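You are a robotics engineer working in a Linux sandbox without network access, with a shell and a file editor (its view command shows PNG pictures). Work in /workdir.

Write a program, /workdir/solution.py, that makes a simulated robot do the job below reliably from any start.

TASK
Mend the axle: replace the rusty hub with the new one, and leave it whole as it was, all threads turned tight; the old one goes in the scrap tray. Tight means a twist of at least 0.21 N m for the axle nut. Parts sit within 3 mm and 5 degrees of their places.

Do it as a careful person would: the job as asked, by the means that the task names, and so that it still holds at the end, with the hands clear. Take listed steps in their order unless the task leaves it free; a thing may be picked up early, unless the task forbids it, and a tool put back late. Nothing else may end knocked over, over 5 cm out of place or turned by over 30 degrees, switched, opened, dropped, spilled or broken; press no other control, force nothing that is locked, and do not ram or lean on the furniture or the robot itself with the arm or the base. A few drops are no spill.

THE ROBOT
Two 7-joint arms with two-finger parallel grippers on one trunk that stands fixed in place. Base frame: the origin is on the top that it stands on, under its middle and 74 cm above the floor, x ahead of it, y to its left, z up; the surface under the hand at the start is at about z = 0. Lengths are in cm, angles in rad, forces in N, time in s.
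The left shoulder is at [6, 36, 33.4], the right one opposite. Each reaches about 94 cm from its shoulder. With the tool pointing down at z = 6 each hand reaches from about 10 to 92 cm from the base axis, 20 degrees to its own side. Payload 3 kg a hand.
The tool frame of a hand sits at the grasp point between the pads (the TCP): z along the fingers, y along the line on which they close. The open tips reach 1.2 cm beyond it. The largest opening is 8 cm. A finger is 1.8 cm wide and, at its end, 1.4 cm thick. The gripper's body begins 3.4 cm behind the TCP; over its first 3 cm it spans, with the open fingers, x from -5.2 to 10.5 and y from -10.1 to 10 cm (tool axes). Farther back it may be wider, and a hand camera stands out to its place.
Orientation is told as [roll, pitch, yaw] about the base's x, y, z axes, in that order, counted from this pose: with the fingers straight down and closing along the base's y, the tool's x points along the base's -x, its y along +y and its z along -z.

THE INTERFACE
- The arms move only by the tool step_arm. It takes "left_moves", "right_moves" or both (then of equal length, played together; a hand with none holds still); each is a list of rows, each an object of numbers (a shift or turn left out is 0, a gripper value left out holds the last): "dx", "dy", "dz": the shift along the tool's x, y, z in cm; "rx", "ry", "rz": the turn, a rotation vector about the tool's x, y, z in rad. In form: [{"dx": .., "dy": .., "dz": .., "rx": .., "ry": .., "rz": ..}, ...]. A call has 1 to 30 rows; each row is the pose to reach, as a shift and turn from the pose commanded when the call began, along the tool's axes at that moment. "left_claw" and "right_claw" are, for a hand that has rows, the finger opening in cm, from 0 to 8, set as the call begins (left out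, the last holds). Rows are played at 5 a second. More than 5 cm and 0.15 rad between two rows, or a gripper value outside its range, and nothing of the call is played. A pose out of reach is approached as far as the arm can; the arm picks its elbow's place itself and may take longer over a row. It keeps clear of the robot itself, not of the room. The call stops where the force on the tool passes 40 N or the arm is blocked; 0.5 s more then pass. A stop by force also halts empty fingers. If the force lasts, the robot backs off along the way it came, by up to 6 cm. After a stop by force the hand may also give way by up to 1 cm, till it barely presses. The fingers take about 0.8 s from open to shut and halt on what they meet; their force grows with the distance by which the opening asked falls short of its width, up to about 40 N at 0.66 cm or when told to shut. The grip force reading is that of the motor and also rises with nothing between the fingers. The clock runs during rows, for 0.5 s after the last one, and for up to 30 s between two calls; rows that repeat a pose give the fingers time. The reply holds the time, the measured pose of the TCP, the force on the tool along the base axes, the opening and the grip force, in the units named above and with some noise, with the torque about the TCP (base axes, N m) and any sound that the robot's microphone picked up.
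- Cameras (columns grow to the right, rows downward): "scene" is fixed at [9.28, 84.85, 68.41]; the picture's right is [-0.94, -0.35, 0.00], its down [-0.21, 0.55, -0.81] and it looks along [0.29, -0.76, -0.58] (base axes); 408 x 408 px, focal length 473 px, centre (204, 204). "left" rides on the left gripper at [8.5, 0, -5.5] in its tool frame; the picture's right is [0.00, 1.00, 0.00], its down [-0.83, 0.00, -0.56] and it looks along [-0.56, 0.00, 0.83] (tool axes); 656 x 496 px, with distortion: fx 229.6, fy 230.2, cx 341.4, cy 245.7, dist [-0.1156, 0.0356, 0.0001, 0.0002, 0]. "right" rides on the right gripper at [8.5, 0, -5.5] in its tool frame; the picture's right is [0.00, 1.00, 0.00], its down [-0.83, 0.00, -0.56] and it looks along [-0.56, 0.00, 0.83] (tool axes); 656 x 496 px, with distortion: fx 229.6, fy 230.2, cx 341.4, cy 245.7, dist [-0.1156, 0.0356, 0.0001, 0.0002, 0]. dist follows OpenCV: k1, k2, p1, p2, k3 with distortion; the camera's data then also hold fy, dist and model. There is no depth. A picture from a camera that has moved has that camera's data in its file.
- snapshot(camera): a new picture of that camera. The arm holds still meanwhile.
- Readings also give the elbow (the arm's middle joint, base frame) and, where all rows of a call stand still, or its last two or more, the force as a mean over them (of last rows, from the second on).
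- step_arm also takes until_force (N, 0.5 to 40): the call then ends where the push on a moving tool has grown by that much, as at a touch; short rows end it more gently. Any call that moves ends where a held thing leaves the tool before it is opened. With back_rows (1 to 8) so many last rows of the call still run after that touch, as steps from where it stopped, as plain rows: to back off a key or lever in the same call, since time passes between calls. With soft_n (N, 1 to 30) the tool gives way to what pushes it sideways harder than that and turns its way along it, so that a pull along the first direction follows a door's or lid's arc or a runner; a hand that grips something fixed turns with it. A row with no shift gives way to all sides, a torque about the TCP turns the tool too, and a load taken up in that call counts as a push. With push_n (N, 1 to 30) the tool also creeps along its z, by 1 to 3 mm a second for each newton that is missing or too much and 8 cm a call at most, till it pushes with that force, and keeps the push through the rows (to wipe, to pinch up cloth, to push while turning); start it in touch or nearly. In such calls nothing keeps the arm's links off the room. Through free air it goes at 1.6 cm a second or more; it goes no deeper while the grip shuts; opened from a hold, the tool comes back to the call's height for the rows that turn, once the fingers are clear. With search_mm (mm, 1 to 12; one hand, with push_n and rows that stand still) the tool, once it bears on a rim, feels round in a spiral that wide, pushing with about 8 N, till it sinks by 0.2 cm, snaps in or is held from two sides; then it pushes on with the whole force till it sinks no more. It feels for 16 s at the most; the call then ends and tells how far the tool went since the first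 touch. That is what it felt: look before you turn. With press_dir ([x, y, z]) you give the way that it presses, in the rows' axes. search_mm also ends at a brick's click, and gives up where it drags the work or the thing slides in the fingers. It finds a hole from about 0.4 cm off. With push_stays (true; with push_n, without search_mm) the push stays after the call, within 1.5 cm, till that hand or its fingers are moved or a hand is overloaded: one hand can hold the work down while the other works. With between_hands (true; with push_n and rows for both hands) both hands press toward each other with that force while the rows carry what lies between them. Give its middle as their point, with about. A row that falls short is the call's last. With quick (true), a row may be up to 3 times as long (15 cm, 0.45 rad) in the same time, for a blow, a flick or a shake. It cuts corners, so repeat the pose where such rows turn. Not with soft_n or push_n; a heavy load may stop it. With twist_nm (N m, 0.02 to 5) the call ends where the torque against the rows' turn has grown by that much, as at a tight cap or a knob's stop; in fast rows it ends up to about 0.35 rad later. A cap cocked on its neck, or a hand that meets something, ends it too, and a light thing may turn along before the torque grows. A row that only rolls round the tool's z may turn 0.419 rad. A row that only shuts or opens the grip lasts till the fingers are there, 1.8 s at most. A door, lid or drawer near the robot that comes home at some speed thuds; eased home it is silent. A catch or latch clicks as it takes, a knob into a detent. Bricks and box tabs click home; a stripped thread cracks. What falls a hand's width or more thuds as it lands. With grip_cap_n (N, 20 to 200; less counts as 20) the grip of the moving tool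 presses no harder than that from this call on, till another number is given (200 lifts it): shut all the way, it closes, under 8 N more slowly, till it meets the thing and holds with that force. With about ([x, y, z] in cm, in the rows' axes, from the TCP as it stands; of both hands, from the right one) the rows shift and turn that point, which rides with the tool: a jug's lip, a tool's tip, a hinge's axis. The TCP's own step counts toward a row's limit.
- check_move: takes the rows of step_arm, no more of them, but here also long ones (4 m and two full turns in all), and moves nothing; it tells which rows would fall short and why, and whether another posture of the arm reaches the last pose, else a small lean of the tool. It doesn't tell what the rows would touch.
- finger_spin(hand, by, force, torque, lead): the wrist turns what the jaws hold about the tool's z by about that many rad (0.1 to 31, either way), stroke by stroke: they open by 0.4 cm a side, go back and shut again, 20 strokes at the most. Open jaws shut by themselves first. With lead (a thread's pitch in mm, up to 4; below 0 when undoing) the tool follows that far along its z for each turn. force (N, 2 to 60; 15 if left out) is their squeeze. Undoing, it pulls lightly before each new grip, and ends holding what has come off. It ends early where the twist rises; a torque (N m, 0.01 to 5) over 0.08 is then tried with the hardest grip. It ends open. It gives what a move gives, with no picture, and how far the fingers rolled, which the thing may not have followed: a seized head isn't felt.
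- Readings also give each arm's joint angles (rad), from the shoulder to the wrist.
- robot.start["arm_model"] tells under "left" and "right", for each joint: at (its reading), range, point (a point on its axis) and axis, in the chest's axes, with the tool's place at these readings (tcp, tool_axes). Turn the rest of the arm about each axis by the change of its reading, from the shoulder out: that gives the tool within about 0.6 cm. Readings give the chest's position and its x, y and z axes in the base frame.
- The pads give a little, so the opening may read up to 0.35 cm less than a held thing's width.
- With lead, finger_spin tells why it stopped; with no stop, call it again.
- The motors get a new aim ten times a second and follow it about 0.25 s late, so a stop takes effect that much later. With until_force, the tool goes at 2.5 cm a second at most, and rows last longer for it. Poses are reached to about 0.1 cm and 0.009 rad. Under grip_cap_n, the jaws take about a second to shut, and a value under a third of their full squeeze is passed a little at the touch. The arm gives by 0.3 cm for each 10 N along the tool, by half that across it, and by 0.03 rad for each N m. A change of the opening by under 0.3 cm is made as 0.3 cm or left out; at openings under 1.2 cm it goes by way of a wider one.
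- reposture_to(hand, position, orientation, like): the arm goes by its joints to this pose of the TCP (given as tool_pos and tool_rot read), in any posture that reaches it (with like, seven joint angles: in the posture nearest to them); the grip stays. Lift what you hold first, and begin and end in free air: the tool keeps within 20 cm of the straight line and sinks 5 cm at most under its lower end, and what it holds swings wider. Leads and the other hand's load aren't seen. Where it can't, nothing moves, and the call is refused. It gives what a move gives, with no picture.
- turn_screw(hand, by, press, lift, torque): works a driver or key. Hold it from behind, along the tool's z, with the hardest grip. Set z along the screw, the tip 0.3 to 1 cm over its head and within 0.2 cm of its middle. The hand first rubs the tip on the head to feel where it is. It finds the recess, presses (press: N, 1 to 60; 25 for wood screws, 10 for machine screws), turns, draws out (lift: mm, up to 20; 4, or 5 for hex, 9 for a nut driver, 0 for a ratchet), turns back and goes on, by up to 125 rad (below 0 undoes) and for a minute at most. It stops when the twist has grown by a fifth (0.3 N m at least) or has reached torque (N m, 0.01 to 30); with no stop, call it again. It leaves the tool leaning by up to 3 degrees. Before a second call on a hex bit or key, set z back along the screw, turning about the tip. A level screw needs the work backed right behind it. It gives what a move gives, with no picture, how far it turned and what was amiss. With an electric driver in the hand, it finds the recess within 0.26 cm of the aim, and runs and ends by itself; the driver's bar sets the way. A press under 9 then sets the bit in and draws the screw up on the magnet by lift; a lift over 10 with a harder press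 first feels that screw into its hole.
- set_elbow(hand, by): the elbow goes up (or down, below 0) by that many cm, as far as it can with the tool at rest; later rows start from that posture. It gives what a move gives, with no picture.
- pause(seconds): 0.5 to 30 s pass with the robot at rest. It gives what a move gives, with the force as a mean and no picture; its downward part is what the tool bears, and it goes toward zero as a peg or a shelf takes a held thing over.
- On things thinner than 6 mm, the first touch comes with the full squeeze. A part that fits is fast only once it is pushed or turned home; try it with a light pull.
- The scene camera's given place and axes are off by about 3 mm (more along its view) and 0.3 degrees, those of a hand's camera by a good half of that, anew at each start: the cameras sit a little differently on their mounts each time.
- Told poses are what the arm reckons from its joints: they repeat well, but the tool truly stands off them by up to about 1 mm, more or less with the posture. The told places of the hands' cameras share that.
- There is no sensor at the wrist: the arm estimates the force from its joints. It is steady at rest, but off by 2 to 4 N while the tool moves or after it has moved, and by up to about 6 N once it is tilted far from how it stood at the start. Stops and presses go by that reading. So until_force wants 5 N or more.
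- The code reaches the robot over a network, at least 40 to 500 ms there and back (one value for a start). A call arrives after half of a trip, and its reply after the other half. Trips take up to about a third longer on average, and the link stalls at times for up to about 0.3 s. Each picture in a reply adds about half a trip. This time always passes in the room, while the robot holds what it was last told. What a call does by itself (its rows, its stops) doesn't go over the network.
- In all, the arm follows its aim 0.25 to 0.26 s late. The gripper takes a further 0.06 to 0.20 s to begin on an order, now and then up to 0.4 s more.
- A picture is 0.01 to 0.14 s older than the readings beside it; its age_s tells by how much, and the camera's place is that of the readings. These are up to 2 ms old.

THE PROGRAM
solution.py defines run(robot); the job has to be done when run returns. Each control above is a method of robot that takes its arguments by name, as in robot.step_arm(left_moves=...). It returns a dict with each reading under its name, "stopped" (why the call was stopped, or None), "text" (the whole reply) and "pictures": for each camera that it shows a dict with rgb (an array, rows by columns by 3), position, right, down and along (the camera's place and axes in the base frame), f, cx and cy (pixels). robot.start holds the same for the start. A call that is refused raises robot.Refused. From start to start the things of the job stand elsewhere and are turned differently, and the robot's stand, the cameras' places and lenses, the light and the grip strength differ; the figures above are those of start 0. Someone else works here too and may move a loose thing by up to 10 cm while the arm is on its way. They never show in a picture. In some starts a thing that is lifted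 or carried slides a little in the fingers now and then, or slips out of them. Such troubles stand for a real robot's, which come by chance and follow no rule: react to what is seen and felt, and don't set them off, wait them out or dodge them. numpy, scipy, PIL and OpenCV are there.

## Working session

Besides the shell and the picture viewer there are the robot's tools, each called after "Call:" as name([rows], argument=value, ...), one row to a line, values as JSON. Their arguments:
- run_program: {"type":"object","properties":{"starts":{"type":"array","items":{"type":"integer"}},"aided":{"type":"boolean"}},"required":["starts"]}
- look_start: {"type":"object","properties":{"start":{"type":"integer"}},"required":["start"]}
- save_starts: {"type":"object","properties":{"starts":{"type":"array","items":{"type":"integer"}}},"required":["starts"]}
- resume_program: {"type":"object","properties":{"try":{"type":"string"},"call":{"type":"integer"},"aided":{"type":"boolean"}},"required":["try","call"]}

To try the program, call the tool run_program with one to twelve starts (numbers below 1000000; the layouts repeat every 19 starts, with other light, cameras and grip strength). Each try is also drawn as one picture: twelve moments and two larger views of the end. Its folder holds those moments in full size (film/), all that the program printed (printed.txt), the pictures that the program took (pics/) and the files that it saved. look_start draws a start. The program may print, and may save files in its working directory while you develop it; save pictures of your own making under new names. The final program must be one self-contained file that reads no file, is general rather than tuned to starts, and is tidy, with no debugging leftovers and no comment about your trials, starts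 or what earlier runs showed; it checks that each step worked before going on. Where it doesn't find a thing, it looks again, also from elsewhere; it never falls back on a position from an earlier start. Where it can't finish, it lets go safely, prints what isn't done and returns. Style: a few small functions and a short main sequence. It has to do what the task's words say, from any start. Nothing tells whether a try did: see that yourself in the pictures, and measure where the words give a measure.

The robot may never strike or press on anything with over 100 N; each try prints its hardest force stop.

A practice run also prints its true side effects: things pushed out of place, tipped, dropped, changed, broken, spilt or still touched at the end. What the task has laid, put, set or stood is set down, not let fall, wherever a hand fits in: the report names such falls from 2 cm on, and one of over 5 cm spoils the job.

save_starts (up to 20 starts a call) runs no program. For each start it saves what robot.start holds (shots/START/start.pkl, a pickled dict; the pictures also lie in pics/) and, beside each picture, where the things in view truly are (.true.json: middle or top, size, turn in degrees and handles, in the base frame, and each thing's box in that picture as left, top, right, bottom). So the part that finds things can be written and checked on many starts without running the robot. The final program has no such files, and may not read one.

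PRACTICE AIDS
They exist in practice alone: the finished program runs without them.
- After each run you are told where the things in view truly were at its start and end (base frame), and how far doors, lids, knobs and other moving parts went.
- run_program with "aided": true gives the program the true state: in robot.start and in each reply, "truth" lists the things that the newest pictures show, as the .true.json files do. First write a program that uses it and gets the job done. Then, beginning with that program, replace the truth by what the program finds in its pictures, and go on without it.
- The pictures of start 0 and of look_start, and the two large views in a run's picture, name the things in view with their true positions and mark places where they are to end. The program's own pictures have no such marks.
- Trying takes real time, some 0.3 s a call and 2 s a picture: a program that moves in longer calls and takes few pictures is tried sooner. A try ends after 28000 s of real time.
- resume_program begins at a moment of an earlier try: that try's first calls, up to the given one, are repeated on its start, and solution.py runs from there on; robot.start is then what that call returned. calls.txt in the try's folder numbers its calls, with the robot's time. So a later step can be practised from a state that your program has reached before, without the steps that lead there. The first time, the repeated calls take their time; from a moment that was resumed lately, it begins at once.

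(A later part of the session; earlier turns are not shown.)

View /workdir/runs/024_start9/film.png

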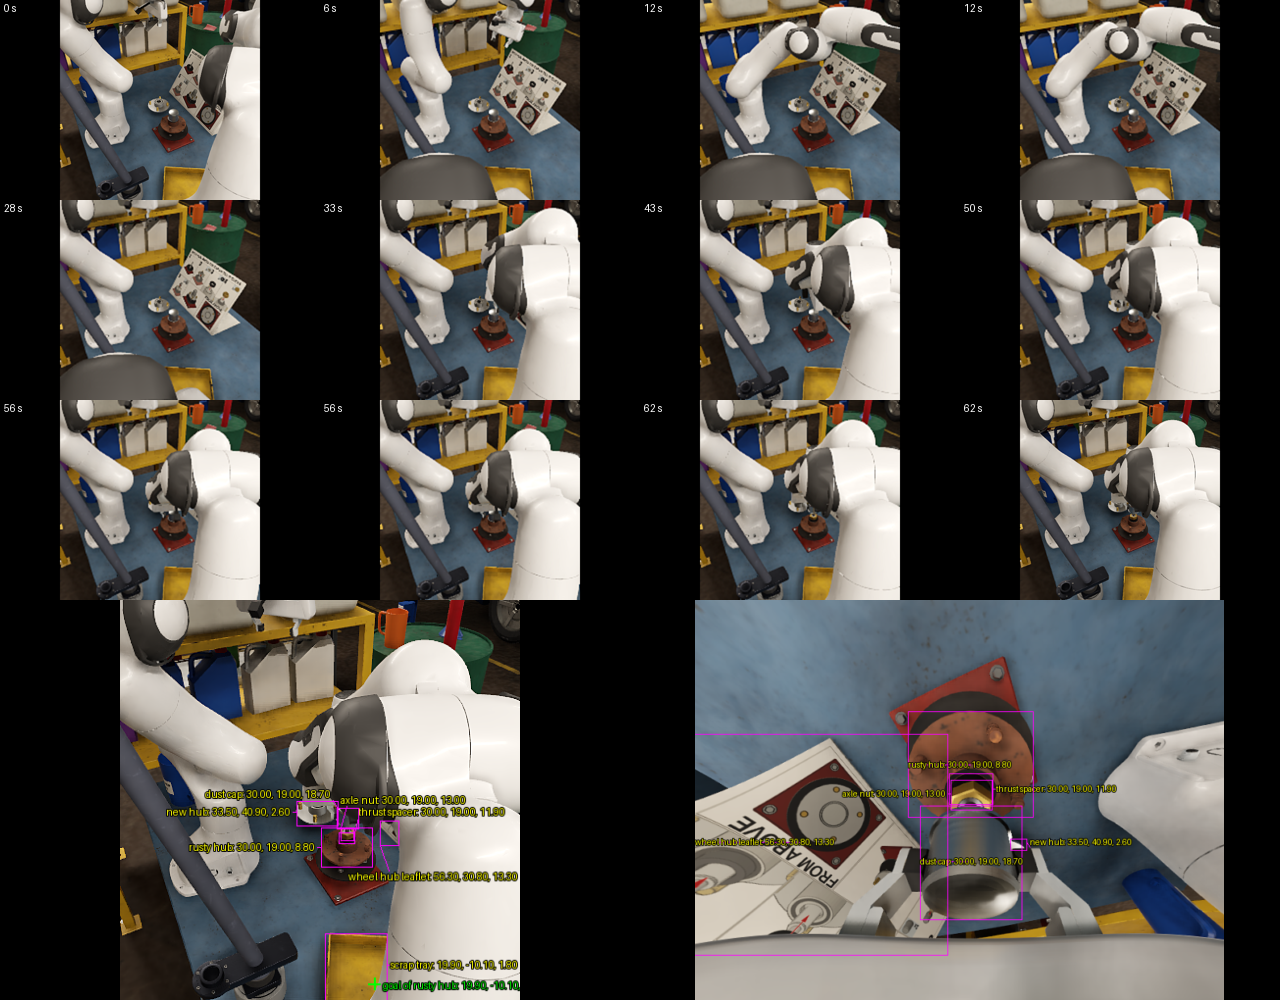

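```bash
cd /workdir; ls; wc -l src/*; cat mk.sh lg.sh; cat src/a_see.py
```

```text
__pycache__
dev
lg.sh
mk.sh
pics
runs
shots
solution.py
src
src_v1
start0
v
  335 src/a_see.py
  145 src/b_move.py
  174 src/c_bench.py
  359 src/d_job.py
   37 src/x_capdata.py
   19 src/y_drops.py
   69 src/z_debug.py
 1138 total
#!/bin/sh
# mk.sh [debug files...]: build solution.py
cd /workdir; cat src/a_see.py src/b_move.py src/c_bench.py src/d_job.py "$@" > solution.py; python3 -m py_compile solution.py && wc -l solution.py
#!/bin/sh
# lg.sh run [grep -v pattern]: condensed log
grep -v "snapshot\|> release\|> carry\|_claw=[1-9]" /workdir/runs/$1/log.txt | sed 's/  */ /g; s/\[ /[/g; s/ \]/]/g; s/the force on the tool changed.*/TOUCH/; s/left hand would fall short: //; s/step moves/m/' | cut -c1-${2:-170}
"""Mend the axle: strip it, scrap the rusty hub and build it up again on the new one.

The left arm does the work and its camera the looking. Lengths are in cm, angles in rad.
A pose is a 4 x 4 matrix; a part's own frame has its origin in the middle of its underside.
"""
from collections import namedtuple

import cv2
import numpy as np
from scipy import ndimage
from scipy.optimize import least_squares
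from scipy.spatial.transform import Rotation

UP = np.array([0.0, 0.0, 1.0])


class Setback(Exception):
    """A step did not work and can be tried again."""


class GiveUp(Exception):
    """The job cannot be finished."""


# ---------------------------------------------------------------- poses

def pose(position=(0, 0, 0), turn=(0, 0, 0)):
    """The pose with this position and rotation vector."""
    matrix = np.eye(4)
    matrix[:3, :3] = Rotation.from_rotvec(turn).as_matrix()
    matrix[:3, 3] = position
    return matrix


def tool_pose(position, yaw, lean=0.0, roll=0.0):
    """A pose of the hand; a lean raises the camera's side."""
    matrix = pose(position)
    matrix[:3, :3] = Rotation.from_euler("xyz", [roll, lean, yaw]).as_matrix() * [-1, 1, -1]
    return matrix


def shifted(matrix, shift):
    return pose(shift) @ matrix


def difference(start, end):
    """The shift and the rotation vector from one pose to the other."""
    turn = Rotation.from_matrix(end[:3, :3] @ start[:3, :3].T).as_rotvec()
    return np.r_[end[:3, 3] - start[:3, 3], turn]


def blend(start, end, share):
    """The pose that lies this share of the way from start to end."""
    change = share * difference(np.eye(4), np.linalg.inv(start) @ end)
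    return start @ pose(change[:3], change[3:])


def moved(matrix, points):
    return np.asarray(points) @ matrix[:3, :3].T + matrix[:3, 3]


def heading(vector):
    return np.arctan2(vector[1], vector[0])


def wrapped(angle, period=2 * np.pi):
    return (angle + period / 2) % period - period / 2


def grid(*axes):
    return np.stack(np.meshgrid(*axes, indexing="ij"), -1).reshape(-1, len(axes))


def ring(radius, z, angles, sides=0):
    """Points on a circle, or on a polygon with a flat that far out along x."""
    if sides:
        radius = radius / np.cos(wrapped(angles, 2 * np.pi / sides))
    return np.c_[radius * np.cos(angles), radius * np.sin(angles), np.full(len(angles), z)]


def around(count):
    return (np.arange(count) + 0.5) * 2 * np.pi / count


# ---------------------------------------------------------------- the things

Solid = namedtuple("Solid", "radius low high sides at bore", defaults=[0, (0, 0), -np.inf])
Rim = namedtuple("Rim", "radius z sides at", defaults=[0, (0, 0)])
Shape = namedtuple("Shape", "solids rims colour skin period")

STUDS = grid([-3.54, 3.54], [-3.54, 3.54])
HUB_SOLIDS = [Solid(2.6, 0, 5.2), Solid(6.1, 1.8, 2.6)] + [Solid(0.55, 2.6, 4.4, at=at) for at in STUDS]
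HUB_RIMS = ([Rim(6.1, 2.6), Rim(2.6, 5.2), Rim(2.22, 5.2), Rim(1.85, 5.2), Rim(1.25, 5.2)]
            + [Rim(0.55, 4.4, at=at) for at in STUDS])
SHAPES = {
    "axle": Shape([Solid(7.5, 0, 0.8, 4), Solid(7.4, 4.2, 4.9), Solid(2.0, 0, 6.2), Solid(1.2, 0, 10.6),
                   Solid(1.0, 0, 13.3), Solid(0.42, 0, 15.2)],
                  [Rim(7.5, 0.8, 4), Rim(7.4, 4.93), Rim(2.0, 6.2)], "rust", Rim(8.5, 0.8), np.pi / 2),
    "rusty hub": Shape(HUB_SOLIDS, HUB_RIMS, "rust", Rim(4.4, 2.6), np.pi / 2),
    "new hub": Shape(HUB_SOLIDS, HUB_RIMS, "grey", Rim(4.0, 2.6), np.pi / 2),
    "spacer": Shape([Solid(1.8, 0, 0.9)], [Rim(1.8, 0), Rim(1.8, 0.9), Rim(1.07, 0.9)],
                    "grey", Rim(1.4, 0.45), 0),
    "nut": Shape([Solid(1.5, 0, 1.3, 6)], [Rim(1.5, 0.1, 6), Rim(1.5, 1.3, 6), Rim(1.0, 1.4)],
                 "yellow", Rim(1.25, 0.7), np.pi / 3),
    "cap": Shape([Solid(2.35, 0, 3.9), Solid(2.2, 0, 4.27)], [Rim(2.56, 0.63), Rim(2.35, 3.9), Rim(2.2, 4.27)],
                 "grey", Rim(1.2, 3.0), 0),
    "tray": Shape([Solid(9.5, 0, 0.4, 4), Solid(9.5, 0, 3.5, 4, bore=9.1)], [Rim(9.5, 3.5, 4)],
                  "yellow", Rim(5.5, 0.4), np.pi / 2),
}


def rim_points(rim, angles):
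    return ring(rim.radius, rim.z, angles, rim.sides) + np.r_[rim.at, 0]


def distance_to(things, points):
    """How far each point lies outside the nearest of these things (below 0: inside)."""
    nearest = np.full(points.shape[:-1], np.inf)
    for name, place in things.items():
        x, y, z = np.moveaxis(moved(np.linalg.inv(place), points), -1, 0)
        for solid in SHAPES[name].solids:
            out = np.hypot(x - solid.at[0], y - solid.at[1])
            if solid.sides:
                out = out * np.cos(wrapped(np.arctan2(y, x), 2 * np.pi / solid.sides))
            out = np.maximum(out - solid.radius, solid.bore - out)
            over = np.maximum(solid.low - z, z - solid.high)
            gap = np.where((out > 0) & (over > 0), np.hypot(out, over), np.maximum(out, over))
            nearest = np.minimum(nearest, gap)
    return nearest


def outline(name, things, eye, spacing, gleams=(-0.5, 0, 0.5)):
    """Pairs of close points along those edges of a thing that the eye sees, in the thing's frame.

    The cap's wall also shows by its flanks, and by gleams that run along it somewhere between them.
    """
    shape, place, pairs = SHAPES[name], things[name], []
    for rim in shape.rims:
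        angles = around(12 * int(np.clip(rim.radius / spacing / 2, 1, 6)))
        pairs.append(np.stack([rim_points(rim, angles + d) for d in (0, 0.01)], 1))
    wall, seen_from = shape.solids[0], moved(np.linalg.inv(place), eye)
    if name == "cap" and np.hypot(*seen_from[:2]) > 2 * wall.radius:
        flank = np.arccos(wall.radius / np.hypot(*seen_from[:2]))
        angles = heading(seen_from) + np.r_[-flank, flank, gleams]
        for z in np.arange(wall.low + 0.8, wall.high, spacing):
            pairs.append(np.stack([ring(wall.radius, z + d, angles) for d in (0, 0.02)], 1))
    pairs = np.concatenate(pairs)
    points = moved(place, pairs[:, 0])
    towards = (eye - points) / np.linalg.norm(eye - points, axis=1, keepdims=True)
    sight = points[:, None] + towards[:, None] * np.geomspace(0.2, 12, 20)[:, None]
    return pairs[(distance_to(things, sight) > -0.04).all(1)]


# ---------------------------------------------------------------- pictures

class View:
    """A picture of the hand's camera, with its colours and edges."""

    def __init__(self, picture, opening, mount, white):
        self.picture, self.opening, self.mount = picture, opening, mount
        self.eye = np.array(picture["position"])
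        self.axes = np.array([picture["right"], picture["down"], picture["along"]])
        rgb = picture["rgb"].astype(np.float32) / np.float32(white)
        red, green, blue = cv2.split(cv2.GaussianBlur(rgb, (0, 0), 1.0) + 4)
        warmth = (red - blue) / (red + blue)
        table = (warmth < -0.08) & (warmth > -0.45) & (blue > green) & (green > 1.08 * red)
        self.layers = {"table": table, "grey": ~table & (abs(warmth) < 0.22),
                       "rust": (warmth > 0.22) & (green < 0.72 * red),
                       "yellow": (warmth > 0.22) & (green >= 0.72 * red)}
        self.tone = cv2.GaussianBlur(np.sqrt(rgb), (0, 0), 0.8)
        du, dv = (cv2.Scharr(self.tone, -1, *order, scale=1 / 32) for order in ((1, 0), (0, 1)))
        uu, vv, uv = (cv2.GaussianBlur(p.sum(2), (0, 0), 1.0) for p in (du * du, dv * dv, du * dv))
        self.slant = ((uu - vv + 2j * uv) / (uu + vv + 0.15)).astype(np.complex64)

    def project(self, points, mount=None):
        """The pixels of these points, and whether they are in the picture and clear of the hand."""
        mount = self.mount if mount is None else mount
        x, y, depth = np.moveaxis(moved(pose(mount[:3], mount[3:]), (points - self.eye) @ self.axes.T), -1, 0)
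        x, y = x / np.maximum(depth, 0.1), y / np.maximum(depth, 0.1)
        lens, square = self.picture, x * x + y * y
        k1, k2, p1, p2, k3 = lens["dist"]
        gain = 1 + square * (k1 + square * (k2 + square * k3))
        u = lens["f"] * (x * gain + 2 * p1 * x * y + p2 * (square + 2 * x * x)) + lens["cx"]
        v = lens["fy"] * (y * gain + 2 * p2 * x * y + p1 * (square + 2 * y * y)) + lens["cy"]
        rows, columns = self.slant.shape
        inner, outer = (self.opening / 2 - 0.2) / 10.8, (self.opening / 2 + 1.9) * (0.075 + 0.11 * y)
        hand = (y > 0.68) | ((y > 0.22) & (abs(x) > inner) & (abs(x) < outer + 0.25 * (y - 0.22)))
        shown = (depth > 1) & (square < 4) & (u > 2) & (u < columns - 3) & (v > 2) & (v < rows - 3) & ~hand
        return u + 1j * v, shown

    def read(self, layer, points):
        """A layer's values at these points, and where they are known."""
        pixels, shown = self.project(points)
        pixels = np.where(shown, pixels + 0.5 + 0.5j, 0)
        return layer[pixels.imag.astype(int), pixels.real.astype(int)] * shown, shown

    def edge_match(self, pairs):
        """Near 1 where the picture has an edge along a pair of points, around 0 elsewhere."""
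        along = np.diff(self.project(pairs)[0])[..., 0]
        slant, shown = self.read(self.slant, pairs[..., 0, :])
        return -(slant * np.exp(-2j * np.angle(along))).real, shown

    def edges_near(self, pairs, reach):
        """The strongest edge across each pair: which pairs have one, its pixel and its normal."""
        pixels, shown = self.project(pairs)
        normals = 1j * np.exp(1j * np.angle(pixels[:, 1] - pixels[:, 0]))
        steps = np.arange(-reach - 0.5, reach + 0.6, 0.25)
        line = pixels[:, :1] + normals[:, None] * steps
        tones = np.stack([ndimage.map_coordinates(channel, [line.imag, line.real], order=1, mode="nearest")
                          for channel in cv2.split(self.tone)], -1)
        rise = ndimage.gaussian_filter1d(np.linalg.norm(tones[:, 4:] - tones[:, :-4], axis=2), 1.5, mode="nearest")
        best = rise.argmax(1)
        found = shown[:, 0] & (best > 0) & (best < rise.shape[1] - 1) & (rise.max(1) > 0.3)
        return found, (pixels[:, 0] + normals * steps[2:-2][best])[found], normals[found]


def share(readings):
    """The mean of what several views read, along the last axis; what is mostly unseen counts less."""
    total = sum(values.sum(-1) for values, _ in readings)
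    count = sum(shown.sum(-1) for _, shown in readings)
    return total / np.maximum(count, 0.6 * readings[0][1].shape[-1] * min(len(readings), 2))


def colour_share(name, place, views, shifts=np.zeros(3)):
    """How much of a thing at this place, or shifted from it, shows the thing's colour."""
    shape = SHAPES[name]
    skin = moved(place, rim_points(shape.skin, around(8))) + shifts[..., None, :]
    return share([view.read(view.layers[shape.colour], skin) for view in views])


def edge_share(name, things, views, shifts=np.zeros(3)):
    """How well the pictures show the outline of a thing at its place, or shifted from it."""
    outlines = [moved(things[name], outline(name, things, view.eye, 0.5)) for view in views]
    readings = [view.edge_match(pairs + shifts[..., None, None, :]) for view, pairs in zip(views, outlines)]
    count = sum(shown.sum(-1) for _, shown in readings)
    return sum(values.sum(-1) for values, _ in readings) / np.maximum(count, 20)


def fit(names, things, views, spread, mount_spread=None):
    """Move the named things as one till their edges lie on those in the pictures.

    spread says how far off they may be: across their axis, along it and in tilt. With mount_spread
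    the camera's mount is corrected as well. Returns the new places.
    """
    first, mount, (across, along, tilt) = things[names[0]], views[0].mount, spread
    scales = np.r_[across, across, along, tilt, tilt, 0.1 * bool(SHAPES[names[0]].period), mount_spread or []]
    relative = {name: np.linalg.inv(first) @ things[name] for name in names}
    start, values = mount.copy(), np.zeros(len(scales))

    def state(values):
        change = values * scales
        return first @ pose(change[:3], change[3:6]), start + change[6:] if mount_spread else start

    def misfit(values):
        place, mounted = state(values)
        gaps = [((view.project(moved(place, points), mounted)[0] - pixels) / normals).real
                for view, points, pixels, normals in sightings]
        gaps = np.concatenate(gaps)
        return np.r_[np.sign(gaps) * np.sqrt(np.log1p((gaps / 0.5) ** 2)) * 0.5, values]

    places = {name: things[name] for name in names}
    for reach in (4, 2.5, 1.5, 1.5):
        sightings = []
        for view in views:
            pairs = np.concatenate([moved(relative[name], outline(name, things | places, view.eye, 0.2, ()))
                                    for name in names])
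            found, pixels, normals = view.edges_near(moved(places[names[0]], pairs), reach)
            sightings.append((view, pairs[found, 0], pixels, normals))
        values = least_squares(misfit, values, max_nfev=12).x
        place, mount[:] = state(values)
        places = {name: place @ relative[name] for name in names}
    return places


def best_shift(name, things, views, shifts):
    """The thing's place, shifted to where its outline matches best."""
    return shifted(things[name], shifts[edge_share(name, things, views, shifts).argmax()])


def best_turn(name, things, views):
    """The thing's place, turned about its own axis to where its outline matches best."""
    period = SHAPES[name].period
    turns = [things[name] @ pose(turn=angle * UP) for angle in np.arange(-period / 2, period / 2, 0.05)]
    return max(turns, key=lambda turn: edge_share(name, things | {name: turn}, views), default=things[name])


def search(name, rests, spots, views):
    """Where among the spots, lying in which of these ways, a thing shows best: (score, place) for each way."""
    found = []
    for rest in rests:
        colour = colour_share(name, rest, views, spots)
        likely = np.argsort(-colour)[:min(3000, max(1, np.sum(colour > 0.4)))]
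        pairs = moved(rest, outline(name, {name: rest}, 100 * UP, 0.7))
        edges = share([view.edge_match(pairs + spots[likely, None, None]) for view in views])
        score = edges * np.minimum(colour[likely] / 0.7, 1)
        found.append((score.max(), shifted(rest, spots[likely[score.argmax()]])))
    return sorted(found, key=lambda item: -item[0])


class Room:
    """Where the table is bare, and what else stands on it.

    Space is empty above every point behind which some picture shows the table or a known thing.
    """

    CORNER, SIZE = np.array([-8, -55, 0]), (92, 130, 46)

    def __init__(self, views, things):
        cells = grid(*map(np.arange, self.SIZE)) + self.CORNER
        empty = np.any([view.read(self.open_ground(view, things), cells)[0] for view in views], 0).reshape(self.SIZE)
        empty[..., 29] = True
        heights, table = empty.argmax(2), np.zeros(self.SIZE[:2], np.uint8)
        cv2.fillConvexPoly(table, cv2.convexHull(cv2.findNonZero(np.uint8(heights == 0))), 1)
        covered = ndimage.binary_opening(ndimage.binary_erosion(table, iterations=2) & (heights > 0))
        self.gaps = ndimage.distance_transform_edt(np.arange(self.SIZE[2]) >= (heights * covered)[..., None])
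        self.bare = ndimage.distance_transform_edt(table & ~covered)

    @staticmethod
    def open_ground(view, things):
        ground = cv2.morphologyEx(np.uint8(view.layers["table"]), cv2.MORPH_OPEN, np.ones((5, 5)))
        for name, place in things.items():
            for solid in SHAPES[name].solids:
                hull = [ring(solid.radius + 1.2, z, around(24), solid.sides) for z in (solid.low, solid.high + 2)]
                pixels, shown = view.project(moved(place, np.concatenate(hull)))
                if shown.any():
                    cv2.fillConvexPoly(ground, cv2.convexHull(np.int32(np.c_[pixels.real, pixels.imag][shown])), 1)
        return ground

    def gap(self, points):
        """The distance from these points to the nearest obstacle."""
        return ndimage.map_coordinates(self.gaps, np.moveaxis(points - self.CORNER, -1, 0), order=1, mode="nearest")

    def bare_around(self, points):
        """How far the table is bare around these points."""
        return ndimage.map_coordinates(self.bare, (points - self.CORNER)[:, :2].T, order=1)
```

```bash
cd /workdir; cat src/b_move.py src/c_bench.py
```

```text
# ---------------------------------------------------------------- the arms

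WRIST_MIDDLE = -0.785  # of the last joint's range
ROW_KEYS = ("dx", "dy", "dz", "rx", "ry", "rz")


def angles_of(tool):
    """Yaw, lean and roll of a hand's pose."""
    return Rotation.from_matrix(tool[:3, :3] * [-1, 1, -1]).as_euler("xyz")[::-1]


def between(start, end, step, turn=0.12, yaw_near=0.0):
    """Evenly spaced poses of the hand after start, up to end; the yaw turns by about yaw_near."""
    first, last = (np.r_[tool[:3, 3], angles_of(tool)] for tool in (start, end))
    change = last - first
    change[3] = yaw_near + wrapped(change[3] - yaw_near)
    count = int(np.ceil(max(np.linalg.norm(change[:3]) / step, np.linalg.norm(change[3:]) / turn, 1)))
    return [tool_pose(values[:3], *values[3:]) for values in np.linspace(first, first + change, count + 1)[1:]]


class Hand:
    """One arm with its camera, moved by poses in the base frame: pose is the measured one, aimed the commanded."""

    def __init__(self, robot, side):
        self.robot, self.side, self.sign = robot, side, 1 if side == "left" else -1
        self.shoulder = np.array([6.0, 36.0 * self.sign, 33.4])
        self.rest = tool_pose((32, 60 * self.sign, 48), 0.7 * self.sign)
        self.mount = np.zeros(6)  # how far the camera sits off its told place
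        self.white = np.median(robot.start["pictures"][side]["rgb"][450:, 150:500], (0, 1))  # the gripper's body
        self.note(robot.start)

    def note(self, reply):
        roll, lean, yaw = reply[f"{self.side}_tool_rot"]
        self.aimed = self.pose = tool_pose(reply[f"{self.side}_tool_pos"], yaw, lean, roll)
        self.opening, self.elbow = reply[f"{self.side}_opening"], np.array(reply[f"{self.side}_elbow"])
        self.twist = reply[f"{self.side}_joint angles"][6]
        self.stopped, self.text = reply.get("stopped") or "", reply.get("text", "")

    def look(self):
        picture = self.robot.snapshot(camera=self.side)["pictures"][self.side]
        return View(picture, self.opening, self.mount, self.white / self.white[1])

    def span(self, points):
        """How far out from the shoulder these points lie."""
        return np.linalg.norm((points - self.shoulder)[..., :2], axis=-1)

    def yaw_at(self, point, twist=0.0):
        """The hand's yaw at this point with the last joint at this angle."""
        return heading(point - self.shoulder) + self.sign * twist

    def twist_at(self, tool):
        """The last joint's angle at this pose."""
        turn = self.sign * (angles_of(tool)[0] - self.yaw_at(tool[:3, 3]))
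        return WRIST_MIDDLE + wrapped(turn - WRIST_MIDDLE)

    def wrist_at(self, tool):
        """Where the forearm ends at this pose."""
        behind = moved(tool, (0, 0, -21))
        inward = np.cross(tool[:3, 2], np.cross(self.shoulder - behind, tool[:3, 2]))
        return behind + 8.8 * inward / np.linalg.norm(inward)

    def balls(self, tool, opening):
        """Centres and radii of balls that cover the fingers, the body, the camera and the wrist."""
        half = opening / 2
        balls = np.array([(0, half + 0.7, 0.3, 0.9), (0, half + 1.0, -1.3, 1.2), (0, half + 1.8, -3, 1.4),
                          (0, 0, -6.2, 2.8), (0, 3.6, -6.2, 2.8), (0, 7.3, -6.2, 2.8), (0, 6.5, -8.5, 3.4),
                          (-3, 0, -5.6, 2.3), (-3, 3.5, -5.6, 2.3), (-3, 7, -5.6, 2.3), (4.5, 0, -6, 2.6),
                          (8.3, 1.5, -5.7, 2.4), (0, 0, -13, 5.5), (0, 0, -19, 6), (0, 0, -25, 6)])
        balls = np.unique(np.vstack([balls, balls * [1, -1, 1, 1]]), axis=0)
        return np.vstack([moved(tool, balls[:, :3]), self.wrist_at(tool)]), np.r_[balls[:, 3], 6]

    def route(self, target, step, turn=0.12):
        """Poses on the straight way to the target, turning the way that keeps the wrist in its range."""
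        swing = wrapped(self.yaw_at(target[:3, 3]) - self.yaw_at(self.aimed[:3, 3]))
        return between(self.aimed, target, step, turn, swing + self.sign * (WRIST_MIDDLE - self.twist))

    def moves(self, path):
        rows = [difference(np.eye(4), np.linalg.inv(self.aimed) @ tool) for tool in path]
        return {f"{self.side}_moves": [dict(zip(ROW_KEYS, map(float, row))) for row in rows]}

    def reaches(self, target, above):
        """Whether the arm gets above the target and from there down to it."""
        path = self.route(shifted(target, above * UP), 25, 0.8) + [target]
        return "every row is in reach" in self.robot.check_move(**self.moves(path))["text"]

    def play(self, path, **options):
        """Play poses as rows. Returns False if the arm stopped on the way."""
        for first in range(0, len(path), 24):
            rows = path[first:first + 24]
            self.note(self.robot.step_arm(**self.moves(rows), **options))
            if "left the tool" in self.stopped:
                raise Setback("it slipped out of the fingers")
            if self.stopped:
                return False
            if np.linalg.norm(difference(self.pose, rows[-1])[:3]) < 0.25:
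                self.aimed = blend(rows[-1], self.pose, 0.3)
        return True

    def go(self, *stations, step=4.0):
        """Move through free air."""
        path = [tool for a, b in zip((self.aimed,) + stations, stations) for tool in between(a, b, step)]
        if not self.play(path + path[-1:]):
            raise Setback(f"the arm was stopped ({self.stopped})")
        if np.linalg.norm(difference(self.pose, stations[-1])[:3]) > 1.0:
            raise Setback("the arm did not get there")

    def aim(self, target):
        """Go to a pose close by, as exactly as the arm can."""
        for slack in (0.07, 0.11, 0.11):
            if np.linalg.norm(difference(self.pose, target) * [1, 1, 0.3, 4, 4, 2]) > slack:
                self.go(target, step=1.0)

    def raise_elbow(self):
        """Bring the elbow back up if it has swung out to a side."""
        sideways = np.cross(UP, self.wrist_at(self.pose) - self.shoulder)
        if abs((self.elbow - self.shoulder) @ sideways) > 9 * np.linalg.norm(sideways):
            self.note(self.robot.set_elbow(hand=self.side, by=20))

    def rise(self, height, step=2.0):
        self.go(shifted(self.aimed, height * UP), step=step)

    def lower(self, z, step=0.3):
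        """Go straight down to this height or till something is touched. Returns True at a touch."""
        path = between(self.aimed, shifted(self.aimed, (z - self.aimed[2, 3]) * UP), step)
        return not self.play(path + path[-1:], until_force=8)

    def press(self, force, rows=2, **options):
        """Push straight down with this force."""
        down = self.pose[:3, :3].T @ -UP
        self.play([self.aimed] * rows, push_n=force, press_dir=[float(v) for v in down], **options)
        self.aimed = self.pose

    def jaws(self, opening):
        self.play([self.aimed], **{f"{self.side}_claw": float(min(opening, 8))})

    def spin(self, way, till, **options):
        """Turn the nut between the fingers down (1) or up (-1) its thread, till the arm tells this reason."""
        for _ in range(6):
            self.note(self.robot.finger_spin(hand=self.side, by=25 * way, force=30, lead=1.5 * way, **options))
            if self.stopped:
                break
        if till not in self.stopped:
            raise Setback(f"it does not turn as it should ({self.stopped or 'no end'})")


# ---------------------------------------------------------------- what is where

Part = namedtuple("Part", "seat grip width height lean")
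HUB = Part(seat=6.2, grip=4.75, width=5.2, height=5.2, lean=0.65)  # the lean keeps the palm off the axle's tip
PARTS = {"cap": Part(11.5, 2.7, 4.7, 4.4, 0.0), "nut": Part(12.3, 1.4, 3.0, 1.4, 0.0),
         "spacer": Part(11.4, 1.38, 3.55, 0.9, 0.0), "rusty hub": HUB, "new hub": HUB}
LEAST_MATCH = {"cap": 0.45, "nut": 0.5, "spacer": 0.42, "rusty hub": 0.28, "new hub": 0.4, "tray": 0.5}
AXLE_TIP, THREAD_START, TRAY_FLOOR = 15.2, 13.3, 0.4
LEANS = (-0.4, 0.9)  # as far as the hand can lean close to the table
TABLE = grid(np.arange(0, 80, 0.5), np.arange(-55, 70, 0.5), [0.0])


def middle(name, place):
    return moved(place, SHAPES[name].solids[0].high / 2 * UP if name not in PARTS else PARTS[name].height / 2 * UP)


def hull(name, place):
    """Points on the corners of a thing."""
    return moved(place, np.concatenate([rim_points(Rim(solid.radius, z, solid.sides, solid.at), around(24))
                                        for solid in SHAPES[name].solids for z in (solid.low, solid.high)]))


def resting(name, place, spot):
    """A thing that is turned like this, let down with its middle over the spot."""
    return shifted(place, spot - np.r_[middle(name, place)[:2], hull(name, place)[:, 2].min()])


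def tilt_of(place):
    return np.arccos(np.clip(place[2, 2], -1, 1))


def upright(place):
    return tilt_of(place) < 0.12


def propped(place):
    """Whether a part that is turned like this needs something to lean on."""
    return abs(np.sin(2 * tilt_of(place))) > 0.24


def rests(name, leaning=True):
    """The ways in which a thing may lie, each with its middle over the origin."""
    ways = [pose(turn=yaw * UP) for yaw in np.arange(0, SHAPES[name].period + 0.01, 0.13)]
    tilts = [(np.pi / 2, 24)] + [(np.pi, 1)] * (name == "cap") + [(0.25, 8), (0.5, 12), (0.8, 12)] * leaning
    if name in PARTS:
        ways += [pose(turn=yaw * UP) @ pose(turn=(0, tilt, 0)) for tilt, count in tilts for yaw in around(count)]
    return [resting(name, way, np.zeros(3)) for way in ways]


class Bench(dict):
    """The places of the things of the job, by name, and the room around them."""

    room = None

    def others(self, *names):
        return {name: place for name, place in self.items() if name not in names}

    def over_axle(self, point, within=2.0):
        return "axle" in self and np.hypot(*(point - self["axle"][:3, 3])[:2]) < within and point[2] > HUB.seat - 0.5

    def on_axle(self, name):
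        return self.over_axle(middle(name, self[name]))

    def stack(self):
        return ["axle"] + [name for name in PARTS if name in self and self.on_axle(name)]

    def seat(self, name):
        return self["axle"] @ pose(PARTS[name].seat * UP)

    def seated(self, name):
        return np.linalg.norm(difference(self[name], self.seat(name))[:3]) < 0.3 and upright(self[name])

    def in_tray(self, name):
        corners = moved(np.linalg.inv(self["tray"]), hull(name, self[name]))
        return abs(corners[:, :2]).max() < 9.2 and corners[:, 2].min() < 1

    def ledges(self, name):
        """Where a thing can come to lie: on the bare table, on the other things and along the axle."""
        things, spots = self.others(name), [TABLE[self.room.bare_around(TABLE) > 0.5]]
        if name not in PARTS:
            return spots[0]
        for other, place in things.items():
            for solid in SHAPES[other].solids:
                if solid.radius > 3 and solid.bore < 0:
                    steps = np.arange(-solid.radius, solid.radius, 0.5)
                    spots.append(moved(place, grid(steps, steps, [solid.high])))
        spots, half, steps = np.concatenate(spots), PARTS[name].height / 2, np.arange(-1.2, 1.3, 0.4)
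        threaded = moved(self["axle"], grid(steps, steps, np.arange(PARTS[name].seat, AXLE_TIP + 0.1, 0.3)))
        return np.vstack([spots[distance_to(things, spots + half * UP) > 0.8 * half], threaded])

    def possible(self, name, place):
        """Whether a thing can lie like this among the others."""
        gap = distance_to(self.others(name), hull(name, place)).min()
        return gap > -0.5 and (gap < 0.8 or not propped(place))

    def free_spot(self, name, hands):
        """A roomy spot on the table near the axle, where these hands can come straight down."""
        spots = TABLE[::7]
        gaps = [distance_to(self.others(name), spots + z * UP) for z in (0.5, 4)] + [self.room.bare_around(spots) - 3]
        room = np.min(gaps, 0) - np.ptp(hull(name, pose())[:, 0]) / 2
        merit = np.minimum(room, 7) - 0.3 * np.linalg.norm(spots - self["axle"][:3, 3], axis=1)
        handy = np.all([abs(hand.span(spots) - 51) < 17 for hand in hands], 0)
        return spots[np.where(handy, merit + 3 * np.minimum(room - 2, 0), -np.inf).argmax()]

    def grasps(self, name, ease):
        """The hand's poses for taking a part: the fingers close level and across its axis.

        A toppled part is taken at a lean that leaves room for turning it upright; ease changes the lean.
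        """
        place, part, tilt = self[name], PARTS[name], tilt_of(self[name])
        ways = [(heading(place[:3, 2]), tilt), (heading(-place[:3, 2]), -tilt)]
        if np.sin(tilt) < 0.12:
            turns = np.arange(0, 6.28, SHAPES[name].period or np.pi / 8)
            ways = [(heading(place[:3, 1]) + turn, np.pi * (tilt > 1)) for turn in turns]
        point, tools = moved(place, (part.grip if tilt < 0.7 else part.height / 2) * UP), []
        for yaw, tilt_ahead in ways:
            lean = np.clip(np.clip(part.lean + tilt_ahead, *LEANS) + ease, *LEANS)
            lowest = hull(name, place)[:, 2].min() + 1.2 * np.cos(lean) + 0.9 * abs(np.sin(lean)) + 0.18
            tools.append(tool_pose(np.r_[point[:2], max(point[2], lowest)], yaw, lean))
        return tools

    def refine(self, name, place, views, reach):
        """Move a thing from this place to where it matches the pictures. Returns how well it does, and the place."""
        things, steps = self | {name: place}, np.arange(-reach, reach + 0.01, 0.125)
        shifts, spread = grid(steps, steps, [0.0]), (0.3, 0.08, 0.0)
        if not upright(place):
            spread = (0.3, 0.3, 0.1)
        elif self.over_axle(place[:3, 3], 0.5):
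            shifts, spread = grid([0.0], [0.0], steps), (0.1, 0.2, 0.03)
        things[name] = best_shift(name, things, views, shifts)
        things[name] = best_turn(name, things, views)
        things |= fit([name], things, views, spread)
        colour = colour_share(name, things[name], views)
        return edge_share(name, things, views) * min(colour / 0.5, 1), things[name]

    def measure(self, name, views, reach):
        """Correct a thing's place from pictures. Returns False if it isn't within reach of where it was."""
        match, place = self.refine(name, self[name], views, reach)
        if match > LEAST_MATCH[name]:
            self[name] = place
        return match > LEAST_MATCH[name]

    def measure_axle(self, view, *without):
        """Correct the axle's place for the arm's present posture."""
        self.update(fit([name for name in self.stack() if name not in without], self, [view], (0.08, 0.02, 0.0)))

    def guesses(self, name, views):
        """The likeliest places of a missing thing in these pictures."""
        spots, guesses = self.ledges(name), []
        grounds = [Room.open_ground(view, self) for view in views]
        about = spots[:, None] + ring(np.ptp(hull(name, pose())[:, 0]) / 2 + 2, 0, around(8))
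        spots = spots[share([view.read(ground, about) for view, ground in zip(views, grounds)]) > 0.4]
        spots = spots[colour_share(name, rests(name)[0], views, spots) > 0.25]
        while len(spots) and len(guesses) < 5:
            guess = search(name, rests(name, leaning=False), spots, views)[0][1]
            guesses.append(self.refine(name, guess, views, 0.25))
            spots = spots[np.linalg.norm((spots - middle(name, guess))[:, :2], axis=1) > 3]
        return [place for match, place in sorted(guesses, key=lambda item: -item[0]) if match > 0.4 * LEAST_MATCH[name]]

    def recognise(self, name, near, views):
        """Work out how a missing thing lies near this point. Returns False if it isn't there."""
        spots = self.ledges(name)
        spots = spots[np.linalg.norm((spots - near)[:, :2], axis=1) < 2.5]
        spots = (spots[:, None] + grid([0, 0.25], [0, 0.25], [0])).reshape(-1, 3)
        likely = [place for _, place in search(name, rests(name), spots, views)] if len(spots) else []
        likely = [place for place in likely if propped(place)][:3] + [place for place in likely if not propped(place)][:3]
        fitted = [self.refine(name, place, views, 0.25) for place in likely]
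        fitted = [(match - 0.08 * propped(place), place) for match, place in fitted if self.possible(name, place)]
        match, place = max(fitted, key=lambda item: item[0], default=(0, None))
        if match > LEAST_MATCH[name]:
            self[name] = place
        return name in self
```

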